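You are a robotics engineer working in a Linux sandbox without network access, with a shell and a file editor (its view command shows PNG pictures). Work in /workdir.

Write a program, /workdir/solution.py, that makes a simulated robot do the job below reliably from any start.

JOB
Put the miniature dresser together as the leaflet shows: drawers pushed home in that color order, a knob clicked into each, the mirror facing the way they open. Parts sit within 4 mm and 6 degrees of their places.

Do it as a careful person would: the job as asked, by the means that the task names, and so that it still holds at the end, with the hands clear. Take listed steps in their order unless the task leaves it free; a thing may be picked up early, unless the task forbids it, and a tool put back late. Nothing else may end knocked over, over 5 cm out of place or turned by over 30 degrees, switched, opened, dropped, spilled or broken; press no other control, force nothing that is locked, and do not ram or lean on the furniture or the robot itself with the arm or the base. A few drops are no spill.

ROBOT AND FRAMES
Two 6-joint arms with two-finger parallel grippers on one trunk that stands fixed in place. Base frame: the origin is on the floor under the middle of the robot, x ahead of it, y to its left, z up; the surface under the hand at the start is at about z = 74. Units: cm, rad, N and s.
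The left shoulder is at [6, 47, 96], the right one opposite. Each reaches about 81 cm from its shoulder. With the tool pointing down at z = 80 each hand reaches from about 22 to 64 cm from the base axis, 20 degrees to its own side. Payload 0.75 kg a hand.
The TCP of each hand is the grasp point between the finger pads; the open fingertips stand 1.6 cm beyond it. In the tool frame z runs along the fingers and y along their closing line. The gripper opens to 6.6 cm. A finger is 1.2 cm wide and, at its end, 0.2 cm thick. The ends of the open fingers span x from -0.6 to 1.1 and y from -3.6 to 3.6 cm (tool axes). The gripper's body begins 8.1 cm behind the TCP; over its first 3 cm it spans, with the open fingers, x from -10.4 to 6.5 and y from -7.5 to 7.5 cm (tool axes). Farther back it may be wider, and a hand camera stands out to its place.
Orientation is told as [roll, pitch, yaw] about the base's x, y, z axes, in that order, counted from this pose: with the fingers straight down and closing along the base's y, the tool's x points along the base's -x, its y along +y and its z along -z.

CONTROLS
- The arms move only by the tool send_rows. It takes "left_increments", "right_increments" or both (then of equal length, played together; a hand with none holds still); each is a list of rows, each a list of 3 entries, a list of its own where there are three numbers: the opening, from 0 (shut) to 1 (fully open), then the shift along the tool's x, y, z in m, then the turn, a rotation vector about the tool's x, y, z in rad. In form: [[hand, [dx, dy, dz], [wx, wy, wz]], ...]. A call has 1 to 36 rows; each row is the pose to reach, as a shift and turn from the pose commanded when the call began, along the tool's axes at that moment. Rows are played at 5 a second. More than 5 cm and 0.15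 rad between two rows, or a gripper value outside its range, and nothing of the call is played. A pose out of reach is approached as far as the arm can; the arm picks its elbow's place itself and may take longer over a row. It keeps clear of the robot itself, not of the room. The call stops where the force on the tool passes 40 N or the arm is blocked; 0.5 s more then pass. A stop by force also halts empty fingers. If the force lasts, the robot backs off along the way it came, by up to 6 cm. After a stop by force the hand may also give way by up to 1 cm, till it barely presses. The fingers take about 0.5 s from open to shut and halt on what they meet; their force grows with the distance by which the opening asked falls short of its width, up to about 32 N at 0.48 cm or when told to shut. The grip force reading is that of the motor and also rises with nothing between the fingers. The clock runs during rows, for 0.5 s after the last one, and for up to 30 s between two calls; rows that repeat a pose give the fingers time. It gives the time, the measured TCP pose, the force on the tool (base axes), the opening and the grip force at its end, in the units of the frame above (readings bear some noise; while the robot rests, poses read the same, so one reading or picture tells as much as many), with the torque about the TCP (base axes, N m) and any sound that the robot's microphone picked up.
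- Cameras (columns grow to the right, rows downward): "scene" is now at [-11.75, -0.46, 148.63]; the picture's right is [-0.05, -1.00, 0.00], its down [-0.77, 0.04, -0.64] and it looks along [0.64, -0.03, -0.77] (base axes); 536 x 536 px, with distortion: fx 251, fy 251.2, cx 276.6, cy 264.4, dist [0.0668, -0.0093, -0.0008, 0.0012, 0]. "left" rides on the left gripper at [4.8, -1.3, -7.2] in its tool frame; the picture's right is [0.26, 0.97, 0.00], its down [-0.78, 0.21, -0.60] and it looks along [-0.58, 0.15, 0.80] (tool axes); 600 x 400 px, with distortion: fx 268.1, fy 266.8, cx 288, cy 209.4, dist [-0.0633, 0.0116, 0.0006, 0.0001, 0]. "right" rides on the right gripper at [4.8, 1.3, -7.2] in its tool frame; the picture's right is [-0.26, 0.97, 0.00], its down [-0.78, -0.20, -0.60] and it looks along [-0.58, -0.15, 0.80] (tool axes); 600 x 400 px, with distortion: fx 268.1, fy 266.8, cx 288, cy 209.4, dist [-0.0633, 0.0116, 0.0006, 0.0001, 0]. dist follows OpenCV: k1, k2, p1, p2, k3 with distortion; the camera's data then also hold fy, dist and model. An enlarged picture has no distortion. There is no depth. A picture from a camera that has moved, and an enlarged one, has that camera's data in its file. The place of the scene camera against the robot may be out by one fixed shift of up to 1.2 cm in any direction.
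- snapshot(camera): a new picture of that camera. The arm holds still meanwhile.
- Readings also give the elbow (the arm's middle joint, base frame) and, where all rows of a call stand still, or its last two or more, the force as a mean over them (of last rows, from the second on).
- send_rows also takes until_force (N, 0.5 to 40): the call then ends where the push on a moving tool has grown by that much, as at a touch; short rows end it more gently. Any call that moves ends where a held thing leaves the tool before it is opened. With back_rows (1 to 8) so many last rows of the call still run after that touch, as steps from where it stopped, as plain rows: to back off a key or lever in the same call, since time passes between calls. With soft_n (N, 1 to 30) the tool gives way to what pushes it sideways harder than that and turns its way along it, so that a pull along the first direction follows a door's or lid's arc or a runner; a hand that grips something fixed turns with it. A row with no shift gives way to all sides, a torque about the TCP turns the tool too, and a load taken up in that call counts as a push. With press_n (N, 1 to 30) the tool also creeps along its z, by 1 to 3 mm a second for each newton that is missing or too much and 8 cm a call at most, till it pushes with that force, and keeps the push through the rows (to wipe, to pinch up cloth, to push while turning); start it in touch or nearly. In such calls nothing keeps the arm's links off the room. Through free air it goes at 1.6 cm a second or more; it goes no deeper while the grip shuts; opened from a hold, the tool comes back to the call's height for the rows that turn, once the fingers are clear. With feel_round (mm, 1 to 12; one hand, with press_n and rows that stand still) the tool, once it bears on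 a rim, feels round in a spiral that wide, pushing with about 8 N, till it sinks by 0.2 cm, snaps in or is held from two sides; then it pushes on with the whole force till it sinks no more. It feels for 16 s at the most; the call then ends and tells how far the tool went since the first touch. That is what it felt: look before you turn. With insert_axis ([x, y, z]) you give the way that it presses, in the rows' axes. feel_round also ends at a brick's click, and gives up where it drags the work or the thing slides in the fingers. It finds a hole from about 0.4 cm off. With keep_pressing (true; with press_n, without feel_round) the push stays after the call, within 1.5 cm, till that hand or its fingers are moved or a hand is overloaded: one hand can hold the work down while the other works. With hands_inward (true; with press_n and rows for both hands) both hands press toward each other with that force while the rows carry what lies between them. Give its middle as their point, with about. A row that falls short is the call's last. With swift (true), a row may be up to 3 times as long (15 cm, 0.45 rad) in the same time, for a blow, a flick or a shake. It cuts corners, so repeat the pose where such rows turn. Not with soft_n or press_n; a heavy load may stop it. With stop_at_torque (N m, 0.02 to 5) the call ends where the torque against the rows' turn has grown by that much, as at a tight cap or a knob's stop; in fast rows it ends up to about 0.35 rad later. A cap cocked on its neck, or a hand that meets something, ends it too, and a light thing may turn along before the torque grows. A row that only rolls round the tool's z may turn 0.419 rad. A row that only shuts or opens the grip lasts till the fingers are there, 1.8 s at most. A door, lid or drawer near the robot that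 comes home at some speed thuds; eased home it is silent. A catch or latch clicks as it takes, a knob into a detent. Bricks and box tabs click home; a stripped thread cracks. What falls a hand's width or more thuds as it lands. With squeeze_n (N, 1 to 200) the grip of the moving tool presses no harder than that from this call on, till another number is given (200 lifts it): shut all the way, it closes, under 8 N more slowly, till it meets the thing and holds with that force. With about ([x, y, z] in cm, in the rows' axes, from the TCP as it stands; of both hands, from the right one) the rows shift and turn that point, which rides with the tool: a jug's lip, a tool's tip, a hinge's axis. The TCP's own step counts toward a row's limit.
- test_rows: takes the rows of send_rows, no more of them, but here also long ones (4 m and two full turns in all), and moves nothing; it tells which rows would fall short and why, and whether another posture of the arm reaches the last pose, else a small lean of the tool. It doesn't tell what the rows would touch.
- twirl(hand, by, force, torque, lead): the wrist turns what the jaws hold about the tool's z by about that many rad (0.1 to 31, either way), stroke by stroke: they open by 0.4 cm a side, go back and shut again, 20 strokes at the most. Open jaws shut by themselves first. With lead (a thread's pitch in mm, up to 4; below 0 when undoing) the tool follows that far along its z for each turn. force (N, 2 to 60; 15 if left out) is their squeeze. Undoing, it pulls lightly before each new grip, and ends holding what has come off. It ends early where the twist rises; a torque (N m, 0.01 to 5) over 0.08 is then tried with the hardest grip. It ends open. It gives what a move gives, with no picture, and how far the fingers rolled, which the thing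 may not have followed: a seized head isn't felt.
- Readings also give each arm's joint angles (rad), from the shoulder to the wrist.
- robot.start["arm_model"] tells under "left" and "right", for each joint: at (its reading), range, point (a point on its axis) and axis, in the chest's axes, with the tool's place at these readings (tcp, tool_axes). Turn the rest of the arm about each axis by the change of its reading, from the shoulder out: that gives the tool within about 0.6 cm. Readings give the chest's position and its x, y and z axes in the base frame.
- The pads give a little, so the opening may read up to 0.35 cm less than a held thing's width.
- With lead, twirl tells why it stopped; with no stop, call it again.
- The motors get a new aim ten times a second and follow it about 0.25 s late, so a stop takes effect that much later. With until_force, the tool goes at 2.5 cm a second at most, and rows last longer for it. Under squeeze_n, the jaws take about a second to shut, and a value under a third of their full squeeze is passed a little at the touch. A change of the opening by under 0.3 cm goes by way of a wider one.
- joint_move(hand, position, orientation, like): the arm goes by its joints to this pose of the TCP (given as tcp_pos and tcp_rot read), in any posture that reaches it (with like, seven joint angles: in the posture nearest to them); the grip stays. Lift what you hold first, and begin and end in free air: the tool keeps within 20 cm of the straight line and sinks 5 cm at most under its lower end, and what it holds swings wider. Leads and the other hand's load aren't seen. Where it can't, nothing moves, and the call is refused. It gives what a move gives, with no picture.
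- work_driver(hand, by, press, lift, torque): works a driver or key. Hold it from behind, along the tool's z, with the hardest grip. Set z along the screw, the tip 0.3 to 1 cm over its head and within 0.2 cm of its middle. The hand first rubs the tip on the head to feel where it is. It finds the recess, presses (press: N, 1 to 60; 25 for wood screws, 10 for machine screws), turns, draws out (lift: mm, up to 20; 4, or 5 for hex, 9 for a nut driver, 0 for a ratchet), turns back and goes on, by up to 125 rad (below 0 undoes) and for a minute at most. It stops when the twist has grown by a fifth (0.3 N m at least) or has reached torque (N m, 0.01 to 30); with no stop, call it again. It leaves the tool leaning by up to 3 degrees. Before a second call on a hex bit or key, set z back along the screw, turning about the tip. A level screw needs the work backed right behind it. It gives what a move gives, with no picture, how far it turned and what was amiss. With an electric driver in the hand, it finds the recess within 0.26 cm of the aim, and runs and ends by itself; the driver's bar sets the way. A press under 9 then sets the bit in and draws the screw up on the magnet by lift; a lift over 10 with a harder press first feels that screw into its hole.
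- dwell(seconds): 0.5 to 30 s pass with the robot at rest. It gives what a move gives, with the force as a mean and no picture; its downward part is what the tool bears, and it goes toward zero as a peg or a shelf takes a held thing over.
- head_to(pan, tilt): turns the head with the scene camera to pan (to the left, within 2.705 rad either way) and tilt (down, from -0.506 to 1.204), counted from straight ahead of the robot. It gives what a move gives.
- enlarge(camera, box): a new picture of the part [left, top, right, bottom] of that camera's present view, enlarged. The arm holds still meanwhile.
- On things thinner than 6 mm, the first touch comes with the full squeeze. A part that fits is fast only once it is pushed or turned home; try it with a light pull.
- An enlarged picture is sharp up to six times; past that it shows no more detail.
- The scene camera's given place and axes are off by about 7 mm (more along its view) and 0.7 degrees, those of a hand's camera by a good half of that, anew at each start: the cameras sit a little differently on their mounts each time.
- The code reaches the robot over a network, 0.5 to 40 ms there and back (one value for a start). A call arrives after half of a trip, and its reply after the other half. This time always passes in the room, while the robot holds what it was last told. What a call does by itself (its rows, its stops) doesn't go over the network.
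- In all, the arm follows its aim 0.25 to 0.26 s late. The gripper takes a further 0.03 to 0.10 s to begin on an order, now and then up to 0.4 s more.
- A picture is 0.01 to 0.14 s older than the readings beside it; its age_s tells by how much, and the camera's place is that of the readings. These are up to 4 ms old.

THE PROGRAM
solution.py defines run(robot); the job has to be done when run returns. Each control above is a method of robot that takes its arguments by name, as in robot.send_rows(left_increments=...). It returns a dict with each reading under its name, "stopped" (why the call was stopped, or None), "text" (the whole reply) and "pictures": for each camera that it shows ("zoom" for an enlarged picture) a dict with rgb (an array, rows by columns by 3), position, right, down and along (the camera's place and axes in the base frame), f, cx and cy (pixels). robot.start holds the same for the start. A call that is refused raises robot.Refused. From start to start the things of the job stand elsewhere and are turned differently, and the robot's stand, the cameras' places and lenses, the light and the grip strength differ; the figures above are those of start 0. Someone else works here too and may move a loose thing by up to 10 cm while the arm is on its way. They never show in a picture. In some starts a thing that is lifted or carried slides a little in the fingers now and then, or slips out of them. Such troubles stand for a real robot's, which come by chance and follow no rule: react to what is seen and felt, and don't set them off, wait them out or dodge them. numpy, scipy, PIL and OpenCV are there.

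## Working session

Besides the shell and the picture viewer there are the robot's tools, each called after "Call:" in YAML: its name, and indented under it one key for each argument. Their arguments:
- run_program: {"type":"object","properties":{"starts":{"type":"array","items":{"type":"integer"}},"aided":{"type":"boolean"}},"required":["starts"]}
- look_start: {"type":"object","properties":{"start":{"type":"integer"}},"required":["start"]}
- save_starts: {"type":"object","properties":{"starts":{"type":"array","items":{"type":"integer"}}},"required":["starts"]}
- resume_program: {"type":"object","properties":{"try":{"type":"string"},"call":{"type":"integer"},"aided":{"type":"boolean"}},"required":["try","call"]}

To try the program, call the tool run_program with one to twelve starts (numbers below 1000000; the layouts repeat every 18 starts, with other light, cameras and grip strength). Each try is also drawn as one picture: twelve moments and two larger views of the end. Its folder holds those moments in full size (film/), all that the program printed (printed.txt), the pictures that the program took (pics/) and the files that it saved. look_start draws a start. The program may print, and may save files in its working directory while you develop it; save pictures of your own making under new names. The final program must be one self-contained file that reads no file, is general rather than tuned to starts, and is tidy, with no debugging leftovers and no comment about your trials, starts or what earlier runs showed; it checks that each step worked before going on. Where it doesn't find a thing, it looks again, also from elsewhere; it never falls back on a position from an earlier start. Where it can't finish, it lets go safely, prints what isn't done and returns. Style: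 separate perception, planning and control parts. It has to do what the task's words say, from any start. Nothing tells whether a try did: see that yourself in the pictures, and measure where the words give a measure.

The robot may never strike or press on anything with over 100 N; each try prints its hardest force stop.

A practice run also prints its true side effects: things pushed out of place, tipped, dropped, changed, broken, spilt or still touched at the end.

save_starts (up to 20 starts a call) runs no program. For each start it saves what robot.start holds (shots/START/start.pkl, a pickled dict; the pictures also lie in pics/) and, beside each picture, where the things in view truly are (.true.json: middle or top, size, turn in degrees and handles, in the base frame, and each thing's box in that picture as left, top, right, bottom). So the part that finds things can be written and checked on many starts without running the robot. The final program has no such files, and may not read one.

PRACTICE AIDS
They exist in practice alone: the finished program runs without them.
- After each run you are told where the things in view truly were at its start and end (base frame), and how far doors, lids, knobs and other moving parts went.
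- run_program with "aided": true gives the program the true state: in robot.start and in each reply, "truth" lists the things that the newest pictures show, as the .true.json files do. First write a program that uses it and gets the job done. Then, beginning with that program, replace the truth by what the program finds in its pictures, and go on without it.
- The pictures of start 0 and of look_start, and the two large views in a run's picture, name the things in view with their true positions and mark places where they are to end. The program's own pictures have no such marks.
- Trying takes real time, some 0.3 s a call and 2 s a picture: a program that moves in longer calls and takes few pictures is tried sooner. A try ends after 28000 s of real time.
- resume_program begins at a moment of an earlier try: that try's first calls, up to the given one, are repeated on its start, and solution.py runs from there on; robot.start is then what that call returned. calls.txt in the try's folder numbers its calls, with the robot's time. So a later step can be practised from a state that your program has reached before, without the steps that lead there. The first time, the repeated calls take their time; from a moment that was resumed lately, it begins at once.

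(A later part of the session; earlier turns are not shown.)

```bash
cd /workdir; cat src/g*
```

```text
# ======================================================================================
# Control: taking, carrying and fitting parts
# ======================================================================================

class Worker:
    """The skills that the job is made of. Each one checks its result and raises a Setback if that is wrong."""

    PARK = (26.0, 41.0, 110.0)

    def __init__(self, robot):
        self.scene = Scene()
        self.arms = [Arm(robot, side) for side in ("left", "right")]
        self.eyes = Eyes(robot, self.scene, self.arms)
        self.setbacks = 0

    def other(self, arm):
        return self.arms[arm is self.arms[0]]

    def space(self, arm, width=None, part=None, tool=None, ignore=()):
        """The room for an arm that holds what it holds now, or else this part with the tool at this pose."""
        part = part or arm.held
        carried = self.scene.family(part) if part else []
        load = apply(inverse(arm.tool if tool is None else tool), skin(carried)) if carried else None
        bodies = [body for body in self.scene.solids() if body not in carried and body not in ignore]
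        return Space(arm.model, bodies, max(arm.width, arm.opening) if width is None else width, self.other(arm).balls(), load)

    def travel(self, arm, posture):
        path = self.space(arm).route(arm.q, posture)
        if path is None:
            raise Setback(f"no free way for the {arm.side} arm")
        arm.refuge = None
        arm.follow(path[1:])

    def go(self, arm, tool):
        posture, reached = arm.model.solve(tool)
        if not reached:
            raise Setback(f"a pose is out of the {arm.side} arm's reach")
        self.travel(arm, posture)

    def park(self, arm):
        posture = arm.motors.solve(pose(TOOL_DOWN, np.multiply(self.PARK, (1, -arm.motors.sign, 1))))[0]
        if np.abs(posture - arm.q).max() > 0.08:
            self.travel(arm, posture)

    def survey(self):
        for arm in self.arms:
            self.park(arm)
        self.eyes.survey()

    def get_ready(self):
        self.eyes.face_bench()
        for arm in self.arms:
            arm.synchronise()
        self.survey()

    def calibrate(self, arm):
        """Look at the things on this arm's side from some postures, each time the least certain one."""
        self.eyes.find_fingers(arm)
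        middles = np.array([body.middle for body in self.scene.anchors() if body.shape.radius > 3])
        target = middles[np.argsort(middles[:, 1] * arm.model.sign)[:5]].mean(0)
        seen, tried = self.eyes.look(arm) is not None, [arm.q]
        for _ in range(7):
            postures = viewpoints(self.space(arm), arm.mount, target, (24, 30))[:120]
            worth = [math.sqrt(np.trace(arm.model.covariance(q)[3:, 3:])) * min(1, np.abs(q - tried).max(1).min())
                     / (4 + norm(q - arm.q)) for q in postures]
            self.travel(arm, postures[np.argmax(worth)])
            tried.append(arm.q)
            seen += self.eyes.look(arm) is not None
            if seen >= 4:
                return self.park(arm)
        raise Setback(f"the {arm.side} hand's camera does not make out the parts")

    def seek(self, parts):
        """Make sure that the place of one of these parts is known; if need be, look from over each end of the bench."""
        def found():
            return [part for part in parts if part in self.scene.known]

        if not found():
            self.survey()
        far = self.scene.sill.world[0, 3] - 4
        for arm, x, y in itertools.product(self.arms, (far, far - 22), (4, 20, 36)):
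            if found():
                break
            self.park(self.other(arm))
            target = np.array([x, -arm.model.sign * y, TABLE])
            for posture in viewpoints(self.space(arm), arm.mount, target, (22, 28))[:1]:
                self.travel(arm, posture)
                self.eyes.search_by_hand(arm, parts)
        if not found():
            raise Setback(f"the {parts[0].name} is not to be found")
        return found()

    def recover(self):
        """After a setback: come clear of the work, keep hold of a light part, and look at everything anew."""
        for arm in self.arms:
            with suppress(Setback):
                if arm.held:
                    self.check_hold(arm)
            if arm.held is self.scene.carcass:
                arm.straight(shift(z=TABLE - apply(arm.held.world, CARCASS.hull)[:, 2].min()) @ arm.tool, 0.8, free=False)
                self.let_go(arm)
            elif arm.grip and not arm.held:
                self.open_up(arm)
            elif arm.refuge is not None:
                arm.straight(arm.refuge, 0.8, free=False)
            arm.refuge = None
            arm.synchronise()
        self.survey()

    def leave_off(self):
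        """Put back what the hands hold, and bring them clear."""
        for arm in self.arms:
            if part := arm.held:
                self.put(self.plan(part, [Place(arm.origin, 3.0)] if part.shape in (SHELF, MIRROR) else self.stops(part)))
            self.park(arm)

    # ---- taking and setting down

    def stops(self, part, site=None):
        """Where a part can be put down for a while."""
        return free_places(self.scene, part, self.setbacks, site) + (holder_seats(self.scene) if part.shape is KNOB else [])

    def plan(self, part, goals, stops=(), lift=3.0):
        """The best move for which the arm has room on the way."""
        holding = [arm for arm in self.arms if arm.held is part]
        if holding:
            planner = MovePlanner(self.scene, holding, part, [Grip(inverse(part.local), holding[0].width, holding[0].grip.opening, 0)])
            moves = itertools.chain(planner.onward(goals, True), planner.onward(stops, False))
        else:
            moves = MovePlanner(self.scene, self.arms, part).moves(goals, stops, lift, self.setbacks)
        for move in itertools.islice(moves, 40):
            arm, tool = move.arm, move.start @ move.grip.tool
            space = self.space(arm, move.grip.width, part, tool, [self.scene.bench] * (part is self.scene.carcass))
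            if part is self.scene.carcass:
                way = swing(space, part.shape.hull, move.grip, move.start, move.end)
            else:
                ends = arm.model.solve(np.array([shift(z=lift) @ tool, move.place.lift @ move.end @ move.grip.tool]))[0]
                way = space.route(*ends)
            if way is not None:
                return move
        raise NoPlan(f"no way to move the {part.name}")

    def sight(self, arm, part, shifts=0.5, yaw=4, close=None):
        """Measure a resting part's place with the hand's camera."""
        if self.eyes.look(arm, [sliding(part, shifts, yaw)], close) is None:
            raise Setback(f"the {part.name} is not where it was thought to be")

    def in_hand(self, arm, scale=1.0):
        """The freedom of a part between the pads, where it may also have slid or swung."""
        down = -arm.tool[2, :3] * (1, 0, 1)
        jumps = [(*slide, 0, 0, 0) for slide in (0.7 * down, 1.4 * down, 0.6 * Z)] + [(0, 0, 0, 0, swing, 0) for swing in (12, -12, 24, -24, 36, -36)]
        return Freedom(arm.held, np.array([0.25, 0.05, 0.25]) * scale, np.array([1.5, 4, 1.5]) * scale, arm.tool, apply(arm.tool, PINCH), jumps=jumps)

    def pinch(self, arm, part, grip, base):
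        """Close the fingers on a part, which is or rides on a base that rests on the bench."""
        arm.opening = grip.opening
        self.go(arm, part.world @ grip.tool @ shift(z=-BACK_OFF))
        self.sight(arm, base)
        if gap(arm.tool, part.world @ grip.tool @ shift(z=-BACK_OFF))[0] > 0.4:
            arm.straight(part.world @ grip.tool @ shift(z=0.7 - BACK_OFF))
            self.sight(arm, base, 0.2, 2)
        arm.refuge = arm.tool
        arm.straight(part.world @ grip.tool, 1.2)
        arm.set_fingers(0)
        arm.grip, arm.pinched = grip, arm.width
        if not max(grip.width - 0.4, grip.width / 3) < arm.width < 1.1 * grip.width + 0.3:
            raise Setback(f"the fingers missed the {part.name}")

    def take(self, part, move):
        arm, grip = move.arm, move.grip
        part.put(move.start)
        self.park(self.other(arm))
        self.pinch(arm, part, grip, part)
        error = difference(inverse(arm.tool) @ part.world @ grip.tool, np.eye(4)) * (1, 0, 1, 0, 1, 0)
        arm.held, arm.origin, arm.refuge = part, part.world, shift(z=3) @ arm.tool
        part.parent, part.local = arm.hand, moved(np.eye(4), error) @ inverse(grip.tool)

    def check_hold(self, arm):
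        if arm.width < max(arm.pinched - 1.0, 0.4 * arm.pinched):
            part, arm.held, arm.servos.load = arm.held, None, 0.0
            self.scene.forget(part)
            raise Setback(f"the {part.name} slipped out of the fingers")

    def carry(self, arm, move, lift=3.0):
        """Lift the held part and bring it over its place."""
        arm.straight(shift(z=lift) @ arm.tool, 1.2)
        self.check_hold(arm)
        self.go(arm, move.place.lift @ move.end @ inverse(arm.held.local))
        arm.refuge = arm.tool
        self.check_hold(arm)

    def open_up(self, arm):
        arm.set_fingers(arm.grip.opening)
        arm.grip, arm.refuge = None, arm.tool @ shift(z=-BACK_OFF)
        arm.straight(arm.refuge, 1.5)

    def let_go(self, arm, parent=None):
        part, arm.held, arm.servos.load = arm.held, None, 0.0
        part.attach(parent)
        self.open_up(arm)
        return part

    def lower(self, arm, world, press=0.15):
        """Bring the held part straight to a pose, and the aim a little farther down."""
        arm.straight(shift(z=-press) @ world @ inverse(arm.held.local), 0.8, free=False)

    def set_down(self, arm, move):
        self.eyes.look(arm, [self.in_hand(arm)])
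        self.lower(arm, move.end)
        part = self.let_go(arm)
        part.put(move.end)
        self.sight(arm, part)

    def swing_carcass(self, arm, move):
        carcass = arm.held
        arm.servos.load = 0.35 + 0.04 * (len(self.scene.family(carcass)) - 1)
        arm.model.loosen(2)
        space = self.space(arm, ignore=[self.scene.bench])
        poses = swing(space, carcass.shape.hull, move.grip, carcass.world, move.end)
        if poses is None:
            raise Setback("no room to turn the carcass")
        arm.through(poses @ inverse(carcass.local))
        self.check_hold(arm)
        for scale in (1.5, 0.4):
            self.eyes.look(arm, [self.in_hand(arm, scale)], close=apply(carcass.world, carcass.shape.hull))
            arm.straight(shift(z=1.0) @ move.end @ inverse(carcass.local), 0.8, free=False)
        self.lower(arm, move.end, 0.3)
        self.let_go(arm).put(move.end)
        self.sight(arm, carcass, 0.7, 4, apply(carcass.world, carcass.shape.hull))

    def fetch(self, part, goals, stops=(), lift=3.0):
        """Take the part in a grip that suits one of the goals, after changes of grip at the stops if need be."""
        for _ in range(4):
            self.seek([part])
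            move = self.plan(part, goals, stops, lift)
            if move.arm.held is not part:
                self.take(part, move)
            if move.last:
                return move
            self.put(move)
            self.survey()
        raise Setback(f"too many changes of grip on the {part.name}")

    def put(self, move):
        arm, holder = move.arm, self.scene.holder
        if arm.held is self.scene.carcass:
            return self.swing_carcass(arm, move)
        self.carry(arm, move)
        if arm.held.shape is KNOB and move.end[2, 2] > 0.9:
            self.enter(arm, Seat(holder, inverse(holder.world) @ move.end, KNOB))
            self.let_go(arm)
        else:
            self.set_down(arm, move)

    # ---- fitting parts together

    def sight_seat(self, arm, seat, scale=1.0):
        """Measure the held part against its seat."""
        part = arm.held
        around = np.vstack([apply(world, part.shape.hull) for world in (part.world, seat.pose(0))])
        wide = np.vstack([around, apply(seat.base.world, seat.base.shape.hull)]) if part.shape.radius < 6 else around
        freedoms = [self.in_hand(arm, scale), sliding(seat.base, 0.3 * scale, 2 * scale, 0.04, 0.6)]
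        if seat.frame.parent is not seat.base:
            freedoms.append(Freedom(seat.frame.parent, (0.08, 0.08, 0.04), 0.3, seat.base.world))
        if self.eyes.look(arm, freedoms, wide, around if part.shape is KNOB else None) is None:
            raise Setback(f"the {part.name} and its seat are not where they were thought to be")
        return seat.offset(part)

    def guide(self, arm, seat, way):
        """Lead the held part through poses, or offsets from its seat, in touch with other things."""
        poses = np.array([seat.pose(*step) if isinstance(step, tuple) else step for step in way])
        return arm.through(shift(*seat.allowance) @ poses @ inverse(arm.held.local), free=False)

    def align(self, arm, seat, offsets):
        """Bring the held part near to a pose before its seat, and measure it there."""
        part = arm.held
        for k in range(3):
            self.sight_seat(arm, seat, 0.3 if k else 1.0)
            aim = seat.pose(*offsets)
            if gap(aim @ seat.tip, part.world @ seat.tip)[0] < 0.45:
                return
            self.guide(arm, seat, line(part.world, aim, 0.5, 0.03))

    def steer(self, arm, seat, offsets):
        """Run the held part up to a pose before its seat. If the readings show a miss, back off and allow for it."""
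        part, aim = arm.held, seat.pose(*offsets)
        for k in range(4):
            if k:
                self.guide(arm, seat, [seat.pose(offsets[0] + height, *offsets[1:]) for height in (0.3, 0.7)])
            self.guide(arm, seat, line(part.world, aim, 0.25, 0.02))
            miss = ((part.world - aim) @ seat.tip)[:3, 3]
            miss -= seat.out * (seat.out @ miss)
            if norm(miss) < 0.08 or k == 3:
                return
            seat.allowance -= 0.8 * miss * min(1, 0.25 / norm(miss))

    def room_for_hand(self, arm, seat, heights):
        """How far the open hand would be from other things with the held part at these heights over its seat."""
        postures = arm.model.solve(np.array([seat.pose(height) for height in heights]) @ inverse(arm.held.local))[0]
        return Space(arm.model, self.scene.family(seat.base), arm.grip.opening).clearance(postures)

    def enter(self, arm, seat):
        """Get the held part's tip into the mouth of its seat."""
        part = arm.held
        for attempt in range(len(seat.AIMS)):
            far, near, way = seat.way_in(attempt)
            self.align(arm, seat, far)
            if self.room_for_hand(arm, seat, [seat.release + 0.4 * (seat.release > 0)])[0] < -0.3:
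                raise Setback(f"the {part.name} has shifted in the fingers")
            self.steer(arm, seat, near)
            self.guide(arm, seat, way)
            seat.allowance *= 0
            with suppress(Setback):
                if self.sight_seat(arm, seat, 0.5)[2] < seat.inside:
                    return
            self.guide(arm, seat, line(part.world, seat.pose(far[0] + 0.7), 0.5))
        raise Setback(f"the {part.name} does not go in")

    def press_home(self, arm, seat, height=0.0, press=0.5):
        """Slide the held part down to a height over its seat, and put the aim a little lower."""
        now = seat.offset(arm.held)[2]
        self.guide(arm, seat, [(h,) for h in np.r_[np.arange(now - 0.5, height + 0.5, -0.7), np.arange(min(now, height + 0.5), height - press, -0.2), height - press]])
        if press:
            self.guide(arm, seat, [(height,)])

    def bring(self, part, base, local, stops=()):
        """Take a part and bring it before its seat on the base."""
        move = self.fetch(part, [Seat(base, local, part.shape).place()], stops)
        self.carry(move.arm, move)
        return move.arm, Seat(base, local, part.shape, move.twin)

    def put_aside(self, part, site):
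        """Bring a drawer or a knob off the site."""
        self.put(self.fetch(part, self.stops(part, site), self.stops(part)))

    def fit(self, part, base, local, stops=()):
        """Take a part, put it into its seat on the base and let go."""
        arm, seat = self.bring(part, base, local, stops)
        self.enter(arm, seat)
        self.press_home(arm, seat)
        if self.sight_seat(arm, seat, 0.5)[2] > 0.25:
            raise Setback(f"the {part.name} does not go home")
        self.let_go(arm, base).local = seat.frame.local

    def start_drawer(self, drawer, local, stops):
        """Put a drawer into its bay as far as the fingers allow, and let go."""
        arm, seat = self.bring(drawer, self.scene.carcass, local, stops)
        self.enter(arm, seat)
        heights = np.arange(seat.release + 0.6, 2.9, -0.1)
        room = self.room_for_hand(arm, seat, heights)
        self.press_home(arm, seat, heights[max(0, np.minimum.accumulate(room > 0.2).sum() - 1)], 0.0)
        height = self.sight_seat(arm, seat, 0.5)[2]
        if height > seat.release + 0.5:
            raise Setback(f"the {drawer.name} drawer sticks")
        droop = np.interp(height, (3.6, 4.0, 5.6), (0, 0.13, 0.19))
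        self.let_go(arm, seat.base).local = local @ shift(z=-2) @ spin(X, droop) @ shift(0, -height, 2)

    def sight_drawer(self, arm, drawer, seat, spread):
        """How far a drawer stands out of its bay."""
        carcass = seat.base
        loose = Freedom(drawer, (0.1, spread, 0.12), (0.3 + 3 * spread, 0.3, 0.5 + spread), carcass.world)
        if self.eyes.look(arm, [loose, sliding(carcass, 0.3, 2)], apply(carcass.world, CARCASS.hull)) is None:
            raise Setback(f"the {drawer.name} drawer is not where it was thought to be")
        return seat.offset(drawer)[2]

    def push_drawer(self, drawer, local):
        """Push a drawer home with the shut fingers. They wiggle at the end, so that its front does not catch."""
        seat = Seat(self.scene.carcass, local, drawer.shape)
        height = seat.offset(drawer)[2]
        pokes = MovePlanner(self.scene, self.arms, drawer, drawer_pokes()).touches(Place(seat.pose(0), height + 2.5, 0, seat.out))
        for arm, poke in pokes[self.setbacks:][:1]:
            self.park(self.other(arm))
            arm.opening = 0.0
            self.go(arm, seat.pose(height + 2.5) @ poke.tool)
            height, arm.refuge = self.sight_drawer(arm, drawer, seat, 0.5), arm.tool
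            for wiggle in (0.1, 0.25, 0.35):
                way = [seat.pose(h, 0, -0.12 * max(h - 2.5, 0)) for h in np.arange(height + 1.0, 1.3, -0.5)]
                way += [seat.pose(h, wiggle * (1, 1, -1, -1)[k % 4]) for k, h in enumerate(np.arange(1.3, -0.45, -0.1))] + [seat.pose(-0.45)]
                arm.straight(way[0] @ poke.tool)
                arm.through(np.array(way) @ poke.tool, free=False)
                arm.straight(seat.pose(3.0) @ poke.tool, 1.0, free=False)
                drawer.local = local @ shift(y=-0.3)
                height = self.sight_drawer(arm, drawer, seat, 0.4)
                if height < 0.25:
                    drawer.local = local
                    return
        raise Setback(f"the {drawer.name} drawer does not go home")

    def steady(self, arm):
        """Hold the dresser by its top and press it onto the bench."""
        top, room = self.scene.top, self.space(arm, 4.2)
        for _, grip in MovePlanner(self.scene, [arm], top).touches(Place(top.world, 3.0)):
            if Space(arm.model, [], 4.2, room.other).clearance(arm.model.solve((top.world @ grip.tool)[None])[0])[0] > 2:
                self.pinch(arm, top, grip, self.scene.carcass)
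                return arm.straight(shift(z=-0.5) @ arm.tool, 0.3, free=False)
        raise Setback("no room to hold the dresser")

    def click_in(self, knob, drawer, stops):
        """Press a knob into a drawer till it snaps, while the other hand holds the dresser."""
        arm, seat = self.bring(knob, drawer, KNOB_SEAT, stops)
        helper, snaps = self.other(arm), arm.snaps
        self.steady(helper)
        self.enter(arm, seat)
        for height in np.arange(-0.3, -2.0, -0.3):
            if arm.snaps > snaps or self.guide(arm, seat, [(height + 0.15,), (height,)]):
                break
        arm.follow([arm.q], free=False)
        if arm.snaps == snaps:
            raise Setback(f"the knob does not click into the {drawer.name} drawer")
        self.let_go(arm, drawer).local = seat.frame.local
        self.open_up(helper)
        return arm
```

```bash
cd /workdir; cat src/f*; cat src/h*
```

```text
# ======================================================================================
# Control: the arms and the cameras
# ======================================================================================

class Setback(Exception):
    """A step did not go as planned; the scene has to be looked at anew."""


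class NoPlan(Setback):
    """There is no way to move a part as things stand."""


class Calibration(Kinematics):
    """Where the hand truly is for given joint readings, learnt from its camera by a Kalman filter.

    The state holds the joints' offsets, a shift of the shoulder, an offset at the fingertips and a
    local error, which fades as the arm moves on.
    """

    JOINTS, BASE, TIP, LOCAL = slice(0, 6), slice(6, 9), slice(9, 15), slice(15, 21)
    SPREAD = np.r_[0.02, 0.02, 0.02, 0.045, 0.045, 0.045, 1.0, 1.0, 0.4, [0.12] * 3, [0.008] * 3, [0.14] * 3, [0.006] * 3]

    def __init__(self, side, chest):
        super().__init__(side, chest)
        self.state, self.doubt = np.zeros(21), np.diag(self.SPREAD ** 2)

    def corrections(self):
        tip, local = self.state[self.TIP], self.state[self.LOCAL]
        return pose(turn(tip[3:]), tip[:3]), turn(local[3:]), local[:3] + self.state[self.BASE]

    def links(self, q):
        elbow, wrist, tool, axes = super().links(q + self.state[self.JOINTS])
        tip, rotation, step = self.corrections()
        tool = tool @ tip
        tool[..., :3, :3], tool[..., :3, 3] = rotation @ tool[..., :3, :3], tool[..., :3, 3] + step
        return elbow + step, wrist + step, tool, axes

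    def solve(self, tool):
        tip, rotation, step = self.corrections()
        tool = np.array(tool, float)
        tool[..., :3, :3], tool[..., :3, 3] = rotation.T @ tool[..., :3, :3], tool[..., :3, 3] - step
        q = super().solve(tool @ inverse(tip))[0] - self.state[self.JOINTS]
        return q, ((q > JOINT_LOW) & (q < JOINT_HIGH)).all(-1)

    def slopes(self, q):
        return np.hstack([self.jacobian(q), np.eye(6, 3), np.kron(np.eye(2), self.tool(q)[:3, :3]), np.eye(6)])

    def covariance(self, q, slack=0.0):
        slopes = self.slopes(q)
        return slopes @ self.doubt @ slopes.T + np.diag((slack * self.SPREAD[self.LOCAL]) ** 2)

    def drift(self, travel):
        """The joints have moved by so much (rad)."""
        kept = np.ones(21)
        kept[self.LOCAL] = math.exp(-travel / 0.8)
        self.state, self.doubt = self.state * kept, self.doubt * np.outer(kept, kept) + np.diag(self.SPREAD ** 2 * (1 - kept ** 2))

    def loosen(self, factor):
        """Something, such as a load, may have bent the arm by this many times the local error."""
        self.doubt[self.LOCAL, self.LOCAL] += np.diag((factor * self.SPREAD[self.LOCAL]) ** 2)

    def observe(self, q, tool, covariance):
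        """Take over a fit that began from this filter's own pose and covariance."""
        expected = self.covariance(q)
        gain = self.doubt @ self.slopes(q).T @ np.linalg.inv(expected)
        self.state = self.state + gain @ difference(tool, self.tool(q))
        self.state[self.LOCAL] += difference(tool, self.tool(q))
        self.doubt = self.doubt - gain @ (expected - covariance) @ gain.T


class Servos:
    """How far each joint stays behind its aim, from weight and friction; refined after every free move."""

    # Per joint (mrad): friction, friction per N m, sag per N m, offset.
    PRIOR = np.array([(4.5, 0, 0, 0), (6, 1.5, -2.7, 0), (5, 1.0, -2.7, 0), (5, 0, -9, 0), (3.5, 0, -6, 0), (6, 0, 0, 0)], float)
    SPREAD = np.array([(1.5, 0, 0, 1), (2, 0.6, 0.6, 2), (2, 0.6, 0.6, 2), (2, 2, 3, 1), (1.5, 1, 2, 1), (2, 0, 0, 1)], float)

    def __init__(self, motors):
        self.motors, self.load = motors, 0.0
        self.values, self.doubts = self.PRIOR.copy(), np.array([np.diag(spread ** 2) for spread in self.SPREAD])

    def features(self, q, ways):
        elbow, wrist, tool, axes = self.motors.links(q)
        shoulder = self.motors.shoulder
        pivots, torques = np.array([shoulder, shoulder, elbow, wrist, wrist, wrist]), np.zeros(6)
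        for mass, centre, joints in ((0.8, 0.2 * shoulder + 0.8 * elbow, 2), (0.7, (elbow + wrist) / 2, 3),
                                     (0.9, wrist + 9 * tool[:3, 2], 5), (self.load, tool[:3, 3], 5)):
            torques[:joints] += (axes * np.cross(centre - pivots, -0.098 * mass * Z)).sum(1)[:joints]
        return np.c_[ways, ways * np.abs(torques), torques, np.ones(6)]

    def lag(self, q, ways):
        return (self.features(q, ways) * self.values).sum(1) / 1000

    def learn(self, q, ways, lags, joints):
        features = self.features(q, ways)
        for j in np.flatnonzero(joints):
            miss, pull = 1000 * lags[j] - features[j] @ self.values[j], self.doubts[j] @ features[j]
            if abs(miss) < 12:
                gain = pull / (features[j] @ pull + 1.5 ** 2)
                self.values[j] += gain * miss
                self.doubts[j] += np.diag(self.SPREAD[j] ** 2) * 0.003 - np.outer(gain, pull)


class Arm:
    """One arm. It is told true tool poses or joint postures, and keeps frames of its parts up to date."""

    OPEN = 6.6

    def __init__(self, robot, side):
        self.robot, self.side = robot, side
        chest = robot.start["chest position"]
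        self.motors, self.model = Kinematics(side, chest), Calibration(side, chest)
        self.servos = Servos(self.motors)
        self.hand = Frame(np.eye(4), None, PALM)
        self.fingers = {way: Frame(np.eye(4), self.hand, shape) for way, shape in FINGERS.items()}
        self.limbs = [Frame(np.eye(4), None, LIMB) for _ in range(2)]
        self.q, self.snaps = self.motors.from_reading(robot.start[side + "_joint angles"]), 0
        self.read(robot.start)
        self.mount = inverse(self.motors.tool(self.q)) @ camera_pose(robot.start["pictures"][side])
        self.camera = Frame(self.mount, self.hand, LENS)
        self.bodies = [self.hand, self.camera, *self.fingers.values(), *self.limbs]
        self.aim, self.ways, self.opening = self.q.copy(), np.zeros(6), self.OPEN
        self.palette = self.held = self.grip = self.pinched = self.origin = self.refuge = None

    @property
    def tool(self):
        return self.hand.world

    def read(self, reply):
        """Take the posture from the tool pose as read, which is finer than the joint angles as read."""
        self.reply, self.width = reply, reply[self.side + "_gripper_width"]
        self.snaps += any(word in str(reply.get("heard")) for word in ("snap", "click"))
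        rotation = Rotation.from_euler("xyz", reply[self.side + "_tcp_rot"]).as_matrix() @ TOOL_DOWN
        q, coarse = self.motors.solve(pose(rotation, reply[self.side + "_tcp_pos"]))[0], self.motors.from_reading(reply[self.side + "_joint angles"])
        q = q if np.abs(q - coarse).max() < 0.02 else coarse
        self.model.drift(norm((q - self.q) * (1, 1, 1, 0.6, 0.6, 0.6)))
        self.q = q
        self.place_frames()

    def place_frames(self):
        elbow, wrist, self.hand.local, _ = self.model.links(self.q)
        for way, finger in self.fingers.items():
            finger.local = shift(y=way * self.width / 2)
        for limb, start, end in zip(self.limbs, (self.model.shoulder, elbow), (elbow, wrist)):
            limb.local = frame(end - start, (0.01, 0.02, 1), start)

    def balls(self):
        centres, radii = arm_balls(self.model, self.q, hand_balls(self.width))
        chosen = (radii > 0) | (np.arange(len(radii)) % 10 == 4) | (np.arange(len(radii)) % 10 == 9)
        return centres[chosen], np.maximum(radii[chosen], 1.2)

    def synchronise(self):
        """Make the pose that rows count from a known one."""
        tool = self.motors.tool(self.aim)
        orientation = Rotation.from_matrix(tool[:3, :3] @ TOOL_DOWN).as_euler("xyz")
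        self.read(self.robot.joint_move(hand=self.side, position=tool[:3, 3].tolist(), orientation=orientation.tolist(),
                                        like=self.motors.to_reading(self.aim).tolist()))

    def rows(self, aims):
        """Rows through these aims, with more put in where two lie too far apart; and the aims of all rows."""
        back, rows, reached = inverse(self.motors.tool(self.aim)), [], [self.aim]
        for aim in aims:
            distance, angle = gap(self.motors.tool(aim), self.motors.tool(reached[-1]))
            reached += list(np.linspace(reached[-1], aim, int(max(distance / 4.6, angle / 0.14)) + 2)[1:])
        for tool in back @ self.motors.tool(np.array(reached[1:])):
            rows.append([min(1.0, self.opening / self.OPEN), (tool[:3, 3] / 100).tolist(), turn_vector(tool).tolist()])
        return rows, reached[1:]

    def play(self, aims, **options):
        """Send the motors through these aims. Gives the reason if the robot stopped on the way."""
        while len(aims):
            rows, aims = self.rows(aims)
            reply = self.robot.send_rows(**{self.side + "_increments": rows[:36]}, **options)
            self.aim, aims = aims[:36][-1], aims[36:]
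            self.read(reply)
            short = any("out of reach" in key for key in reply)
            if reply["stopped"] or short:
                self.aim, self.ways = self.q.copy(), np.zeros(6)
                if short:
                    self.synchronise()
                return reply["stopped"] or "a pose is out of reach"
        return None

    def aims_for(self, postures):
        """Aims that lead the joints through these postures in spite of their lag."""
        aims, last = [], self.q.copy()
        for q in postures:
            moving = np.abs(q - last) > 6e-4
            self.ways, last = np.where(moving, np.sign(q - last), self.ways), np.where(moving, q, last)
            aims.append(q + self.servos.lag(q, self.ways))
        return aims

    def follow(self, postures, free=True, **options):
        """Move through the postures. In free air a stop is a setback, and the servos' lag is learnt."""
        postures = np.vstack([self.q, postures])
        aims = self.aims_for(postures[1:])
        stopped = self.play(aims + aims[-1:], **options)
        if stopped and free:
            raise Setback(f"the {self.side} arm stopped: {stopped}")
        if free:
            lately = postures[-1] - postures[max(0, len(postures) - 4)]
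            self.servos.learn(self.q, self.ways, self.aim - self.q, lately * self.ways > 0.008)
        return stopped

    def through(self, tools, **options):
        """Move through tool poses. A small lack of reach is put up with; at a larger one the move ends in a setback."""
        postures = np.clip(self.model.solve(np.array(tools))[0], JOINT_LOW - 0.05, JOINT_HIGH + 0.05)
        misses = np.linalg.norm((self.model.tool(postures) - tools)[:, :3, 3], axis=1)
        jumps = np.abs(np.diff(np.vstack([self.q, postures]), axis=0)).max(1)
        count = np.minimum.accumulate((misses < 1.0) & (jumps < 0.8)).sum()
        stopped = self.follow(postures[:count], **options) if count else None
        if count < len(postures):
            raise Setback(f"the {self.side} arm cannot reach a pose")
        return stopped

    def withdraw(self, step=0.8):
        """Go straight to the refuge, as far as the arm can."""
        if self.refuge is not None:
            with suppress(Setback):
                self.straight(self.refuge, step, free=False)
        self.refuge = None

    def straight(self, tool, step=2.0, **options):
        return self.through(line(self.tool, tool, step, 0.05 * step), **options)

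    def set_fingers(self, opening, squeeze=200):
        """Open or shut the fingers and wait till they rest."""
        self.opening = opening
        for _ in range(3):
            before = self.width
            self.play([self.aim], squeeze_n=squeeze)
            if abs(self.width - before) < 0.1 or abs(self.width - opening) < 0.15:
                break


def camera_pose(picture):
    return pose(Rotation.from_matrix(np.c_[picture["right"], picture["down"], picture["along"]]).as_matrix(), picture["position"])


class Eyes:
    """Takes pictures, and brings the scene and the arms' calibration into line with them."""

    HEAD = (0.0, 0.9)
    FIELD = np.array([(x, y, TABLE) for x in (20, 62) for y in (-46, 46)] + [(56, 0, TABLE + 24), (15, 0, TABLE)], float)

    def __init__(self, robot, scene, arms):
        self.robot, self.scene, self.arms = robot, scene, arms
        self.robot_bodies = [body for arm in arms for body in arm.bodies]
        self.lenses = dict(robot.start["pictures"])
        self.camera = self.palette = None

    def scenery(self):
        return self.scene.known + self.robot_bodies

    def box(self, name, camera, points, margin):
        """The corners of these points' patch in a camera's plain picture."""
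        lens, local = self.lenses[name], apply(inverse(camera.world), points)
        plane = local[:, :2] / np.maximum(local[:, 2:], 1)
        radial = np.minimum((plane ** 2).sum(1, keepdims=True), 1.5)
        pixels = plane * (1 + lens["dist"][0] * radial + lens["dist"][1] * radial ** 2) * lens["f"] + (lens["cx"], lens["cy"])
        return pixels.min(0) - margin, pixels.max(0) + margin

    def enlarged(self, name, low, high, most=6.0):
        size = np.array(self.lenses[name]["rgb"].shape[1::-1])
        half = size / 2 * np.clip(((high - low) / size).max(), 1 / most, 1)
        middle = np.clip((low + high) / 2, half, size - half)
        return self.robot.enlarge(camera=name, box=[int(v) for v in np.rint(np.r_[middle - half, middle + half])])["pictures"]["zoom"]

    def face_bench(self):
        self.robot.head_to(pan=self.HEAD[0], tilt=self.HEAD[1])
        self.robot.dwell(seconds=0.6)
        self.camera = Frame(camera_pose(self.robot.snapshot(camera="scene")["pictures"]["scene"]))

    def panorama(self):
        low, high = self.box("scene", self.camera, self.FIELD, 4)
        side = high[1] - low[1]
        lefts = np.linspace(low[0], high[0] - side, math.ceil((high[0] - low[0]) / (0.96 * side)))
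        view = View(stitch([self.enlarged("scene", np.array([left, low[1]]), np.array([left + side, high[1]])) for left in lefts]), self.camera)
        if self.palette is None:
            spots = np.stack(np.meshgrid(np.arange(25, 50), np.arange(-35, 36), [TABLE]), -1).reshape(-1, 1, 3)
            self.palette = Palette.of_bench(view.sample(view.project(spots)[0])[:, 0])
        view.palette = self.palette
        return view

    def close_up(self, points):
        return View(self.enlarged("scene", *self.box("scene", self.camera, points, 5)), self.camera, self.palette)

    def hand_view(self, arm, points=None):
        if points is None:
            picture = self.robot.snapshot(camera=arm.side)["pictures"][arm.side]
        else:
            picture = self.enlarged(arm.side, *self.box(arm.side, arm.camera, points, 25), most=2.5)
        view = View(picture, arm.camera)
        grid = pixel_grid((8, 8), view.size - 8, 16).reshape(-1, 2)
        bench = (cast(arm.camera.world[:3, 3], view.rays(grid), self.scenery())[2] == BENCH) & (self.scene.room_at(view.on_level(grid, TABLE)) > 1.5)
        palette = Palette.of_bench(view.sample(grid[bench, None])[:, 0]) if bench.sum() > 60 else None
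        arm.palette = view.palette = palette or arm.palette
        return view

    def survey(self):
        """Look over the whole bench with the scene camera."""
        scene, view = self.scene, self.panorama()
        if scene.rack in scene.known:
            scene.check(view, self.robot_bodies)
            scene.search(view, self.robot_bodies, unusual=True)
        elif scene.find_rack(view, self.robot_bodies):
            scene.search(view, self.robot_bodies)
            scene.adjust(view, self.robot_bodies)
            for rider in (scene.mirror, *scene.shelves):
                rider.attach(None)
        scene.map_bench(view, self.robot_bodies)

    def search_by_hand(self, arm, parts):
        if fit := self.look(arm):
            self.scene.search(fit.views[0], self.robot_bodies, parts, unusual=True)

    def find_fingers(self, arm):
        """Measure where the hand's camera sits from how it sees the fingers."""
        view = self.hand_view(arm)
        fingers = list(arm.fingers.values())
        freedom = Freedom(arm.camera, (0.2, 0.2, 0.35), 0.35, arm.camera.world, arm.camera.world[:3, 3])
        fit = Fit([view], fingers, [freedom], fingers).restart(8, (20, 10, 6))
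        if fit.match()[0] < 0.5:
            fit.set(0 * fit.values)

    def marks(self, fit, freedoms):
        """For the hand and the first two free frames: below 0 where a fit is wrong, from 1 up where it is good."""
        edges, strokes = fit.match(view=fit.views[0])
        marks = [(edges - 0.55) / 0.15] * int(strokes > 10)
        for freedom in freedoms[:2]:
            score = quality(fit, *self.scene.family(freedom.node))
            poor, good = (0.45, 0.72) if freedom.node.shape.radius > 5 else (0.35, 0.58)
            marks += [(score - poor) / (good - poor)] if score is not None else []
        return np.array(marks or [-1.0])

    def look(self, arm, freedoms=(), close=None, detail=None):
        """Fit the hand, and other free frames, to the hand's camera and perhaps to the scene camera's close-up.

        `close` and `detail` are the points that the scene camera and the hand's camera are to enlarge. A poor
        fit is tried again with wider freedoms. If none is borne out, nothing changes and the result is None.
        """
        views = [self.hand_view(arm, detail)] + ([self.close_up(close)] if close is not None else [])
        arm.model.loosen(0.25)
        trials = [(0, 1, None)] + [(0, 3, jump) for freedom in freedoms[:1] for jump in (None, *freedom.jumps)] + [(4, 2, None)]
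        best = (-np.inf, None, None, None)
        for slack, spread, jump in trials:
            hand = Freedom(arm.hand, covariance=arm.model.covariance(arm.q, slack), pivot=arm.tool[:3, 3])
            loose = [freedom.widened(spread, None if k else jump) for k, freedom in enumerate(freedoms)]
            fit = Fit(views, self.scene.anchors(), [hand, *loose], self.scenery()).solve()
            marks = self.marks(fit, freedoms)
            if marks.min() > 0:
                score = np.minimum(marks, 1.5).sum() - 0.2 * (spread > 1) - 0.15 * (jump is not None)
                best = max(best, (score, fit, fit.values, slack), key=lambda entry: entry[0])
            for freedom in (hand, *freedoms):
                freedom.set(np.zeros(6))
            if marks.min() > 1:
                break
        _, fit, values, slack = best
        if fit is not None:
            fit.set(values)
            root = fit.freedoms[0].root
            arm.model.loosen(slack)
            arm.model.observe(arm.q, arm.tool, root @ fit.covariance[:6, :6] @ root.T)
            arm.place_frames()
        return fit


# ======================================================================================
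# The job
# ======================================================================================

class Job:
    """The steps of the leaflet. The scene tells which of them are done, so each can be begun again after a setback."""

    MOST_SETBACKS = 6

    def __init__(self, robot):
        self.robot, self.worker = robot, Worker(robot)
        self.scene, self.site, self.pushed = self.worker.scene, None, set()

    def steps(self):
        """For each step: its name, whether it is done, and what does it."""
        scene, carcass = self.scene, self.scene.carcass
        shelved, topped = [shelf.under(carcass) for shelf in scene.shelves], scene.top.under(carcass)
        steps = [("get ready", self.site is not None, self.get_ready),
                 ("lay the carcass down", all(shelved) or self.carcass_at(Site.lying, 2.5), self.lay_down)]
        steps += [(f"fit shelf {k + 1}", done, partial(self.fit_shelf, k)) for k, done in enumerate(shelved)]
        steps += [("stand the carcass up", topped or self.carcass_at(Site.standing, 3.0), self.stand_up), ("fit the top", topped, self.fit_top)]
        for drawer, local in zip(scene.drawers, DRAWER_SEATS):
            steps.append((f"fit the {drawer.name} drawer", drawer in self.pushed, partial(self.fit_drawer, drawer, local)))
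        for drawer in reversed(scene.drawers):
            steps.append((f"fit the {drawer.name} drawer's knob", any(knob.under(drawer) for knob in scene.knobs), partial(self.fit_knob, drawer)))
        return steps + [("fit the mirror", scene.mirror.under(carcass), self.fit_mirror)]

    def carcass_at(self, place, reach):
        if self.site is None or self.scene.carcass not in self.scene.loose():
            return False
        distance, angle = gap(self.scene.carcass.world, place(self.site))
        return distance < reach and angle < 0.3

    def get_ready(self):
        worker = self.worker
        worker.get_ready()
        if self.scene.rack not in self.scene.known:
            raise Setback("the rack of parts is not to be found")
        for arm in worker.arms:
            worker.calibrate(arm)
        worker.seek([self.scene.carcass])
        self.site = Site.choose(self.scene, worker.arms)
        if self.site is None:
            raise Setback("there is no room on the bench")

    def clear_site(self):
        """Move what is in the way and can be moved now."""
        worker, scene, stuck = self.worker, self.scene, []
        for _ in range(12):
            held = [arm.held for arm in worker.arms if arm.held in scene.drawers + scene.knobs]
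            blockers = held or [part for part in self.site.blockers(scene, worker.arms) if part not in stuck]
            if not blockers:
                return
            try:
                worker.put_aside(blockers[0], self.site)
                worker.survey()
                stuck = []
            except NoPlan:
                stuck.append(blockers[0])

    def move_carcass(self, goals):
        self.clear_site()
        site = self.site
        stops = [Place(site.standing(site.x + along, yaw), 2.0) for along in (9, 14, 19) for yaw in np.radians(range(-150, 181, 30))]
        self.worker.put(self.worker.fetch(self.scene.carcass, goals, stops, 2.0))

    def lay_down(self):
        self.move_carcass([Place(self.site.lying(), 2.0)])

    def stand_up(self):
        site = self.site
        self.move_carcass([Place(site.standing(site.STAND_X + x, yaw), 2.0, abs(x) + 6 * abs(yaw)) for x in (0, -1, 1) for yaw in (0, -0.17, 0.17)])

    def fit_shelf(self, index):
        self.worker.fit(self.scene.shelves[index], self.scene.carcass, SHELF_SEATS[index])

    def fit_top(self):
        scene = self.scene
        self.worker.fit(scene.top, scene.carcass, TOP_SEAT, self.worker.stops(scene.top))

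    def fit_drawer(self, drawer, local):
        worker = self.worker
        if not drawer.under(self.scene.carcass):
            worker.start_drawer(drawer, local, worker.stops(drawer))
        worker.push_drawer(drawer, local)
        self.pushed.add(drawer)

    def fit_knob(self, drawer):
        worker, scene = self.worker, self.scene
        knobs = [arm.held for arm in worker.arms if arm.held] or worker.seek([knob for knob in scene.knobs if not knob.under(scene.carcass)])
        place = Seat(drawer, KNOB_SEAT, KNOB).place()
        planners = [MovePlanner(scene, worker.arms, knob) for knob in knobs]
        knob = min(planners, key=lambda planner: min(planner.effort(place), planner.effort() + 20)).part
        arm = worker.click_in(knob, drawer, worker.stops(knob))
        if worker.sight_drawer(arm, drawer, Seat(scene.carcass, DRAWER_SEATS[scene.drawers.index(drawer)], drawer.shape), 0.2) > 0.25:
            self.pushed.remove(drawer)

    def fit_mirror(self):
        self.worker.fit(self.scene.mirror, self.scene.carcass, MIRROR_SEAT)

    def attempt(self, name, step):
        """Do one step, or else count a setback."""
        worker = self.worker
        try:
            if worker.setbacks and self.site is not None:
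                worker.recover()
            if self.next_step()[0] == name:
                step()
                worker.survey()
                worker.setbacks = 0
        except (Setback, self.robot.Refused) as setback:
            worker.setbacks += 1
            print(f"{name}: {setback}")

    def next_step(self):
        return next(((name, step) for name, done, step in self.steps() if not done), (None, None))

    def run(self):
        for _ in range(90):
            name, step = self.next_step()
            if name is None or self.worker.setbacks > self.MOST_SETBACKS:
                break
            self.attempt(name, step)
        left = [name for name, done, _ in self.steps() if not done]
        if left:
            with suppress(Setback, self.robot.Refused):
                self.worker.recover()
            with suppress(Setback, self.robot.Refused):
                self.worker.leave_off()
        print("Not done: " + "; ".join(left) if left else "The dresser is together.")


def run(robot):
    Job(robot).run()
```

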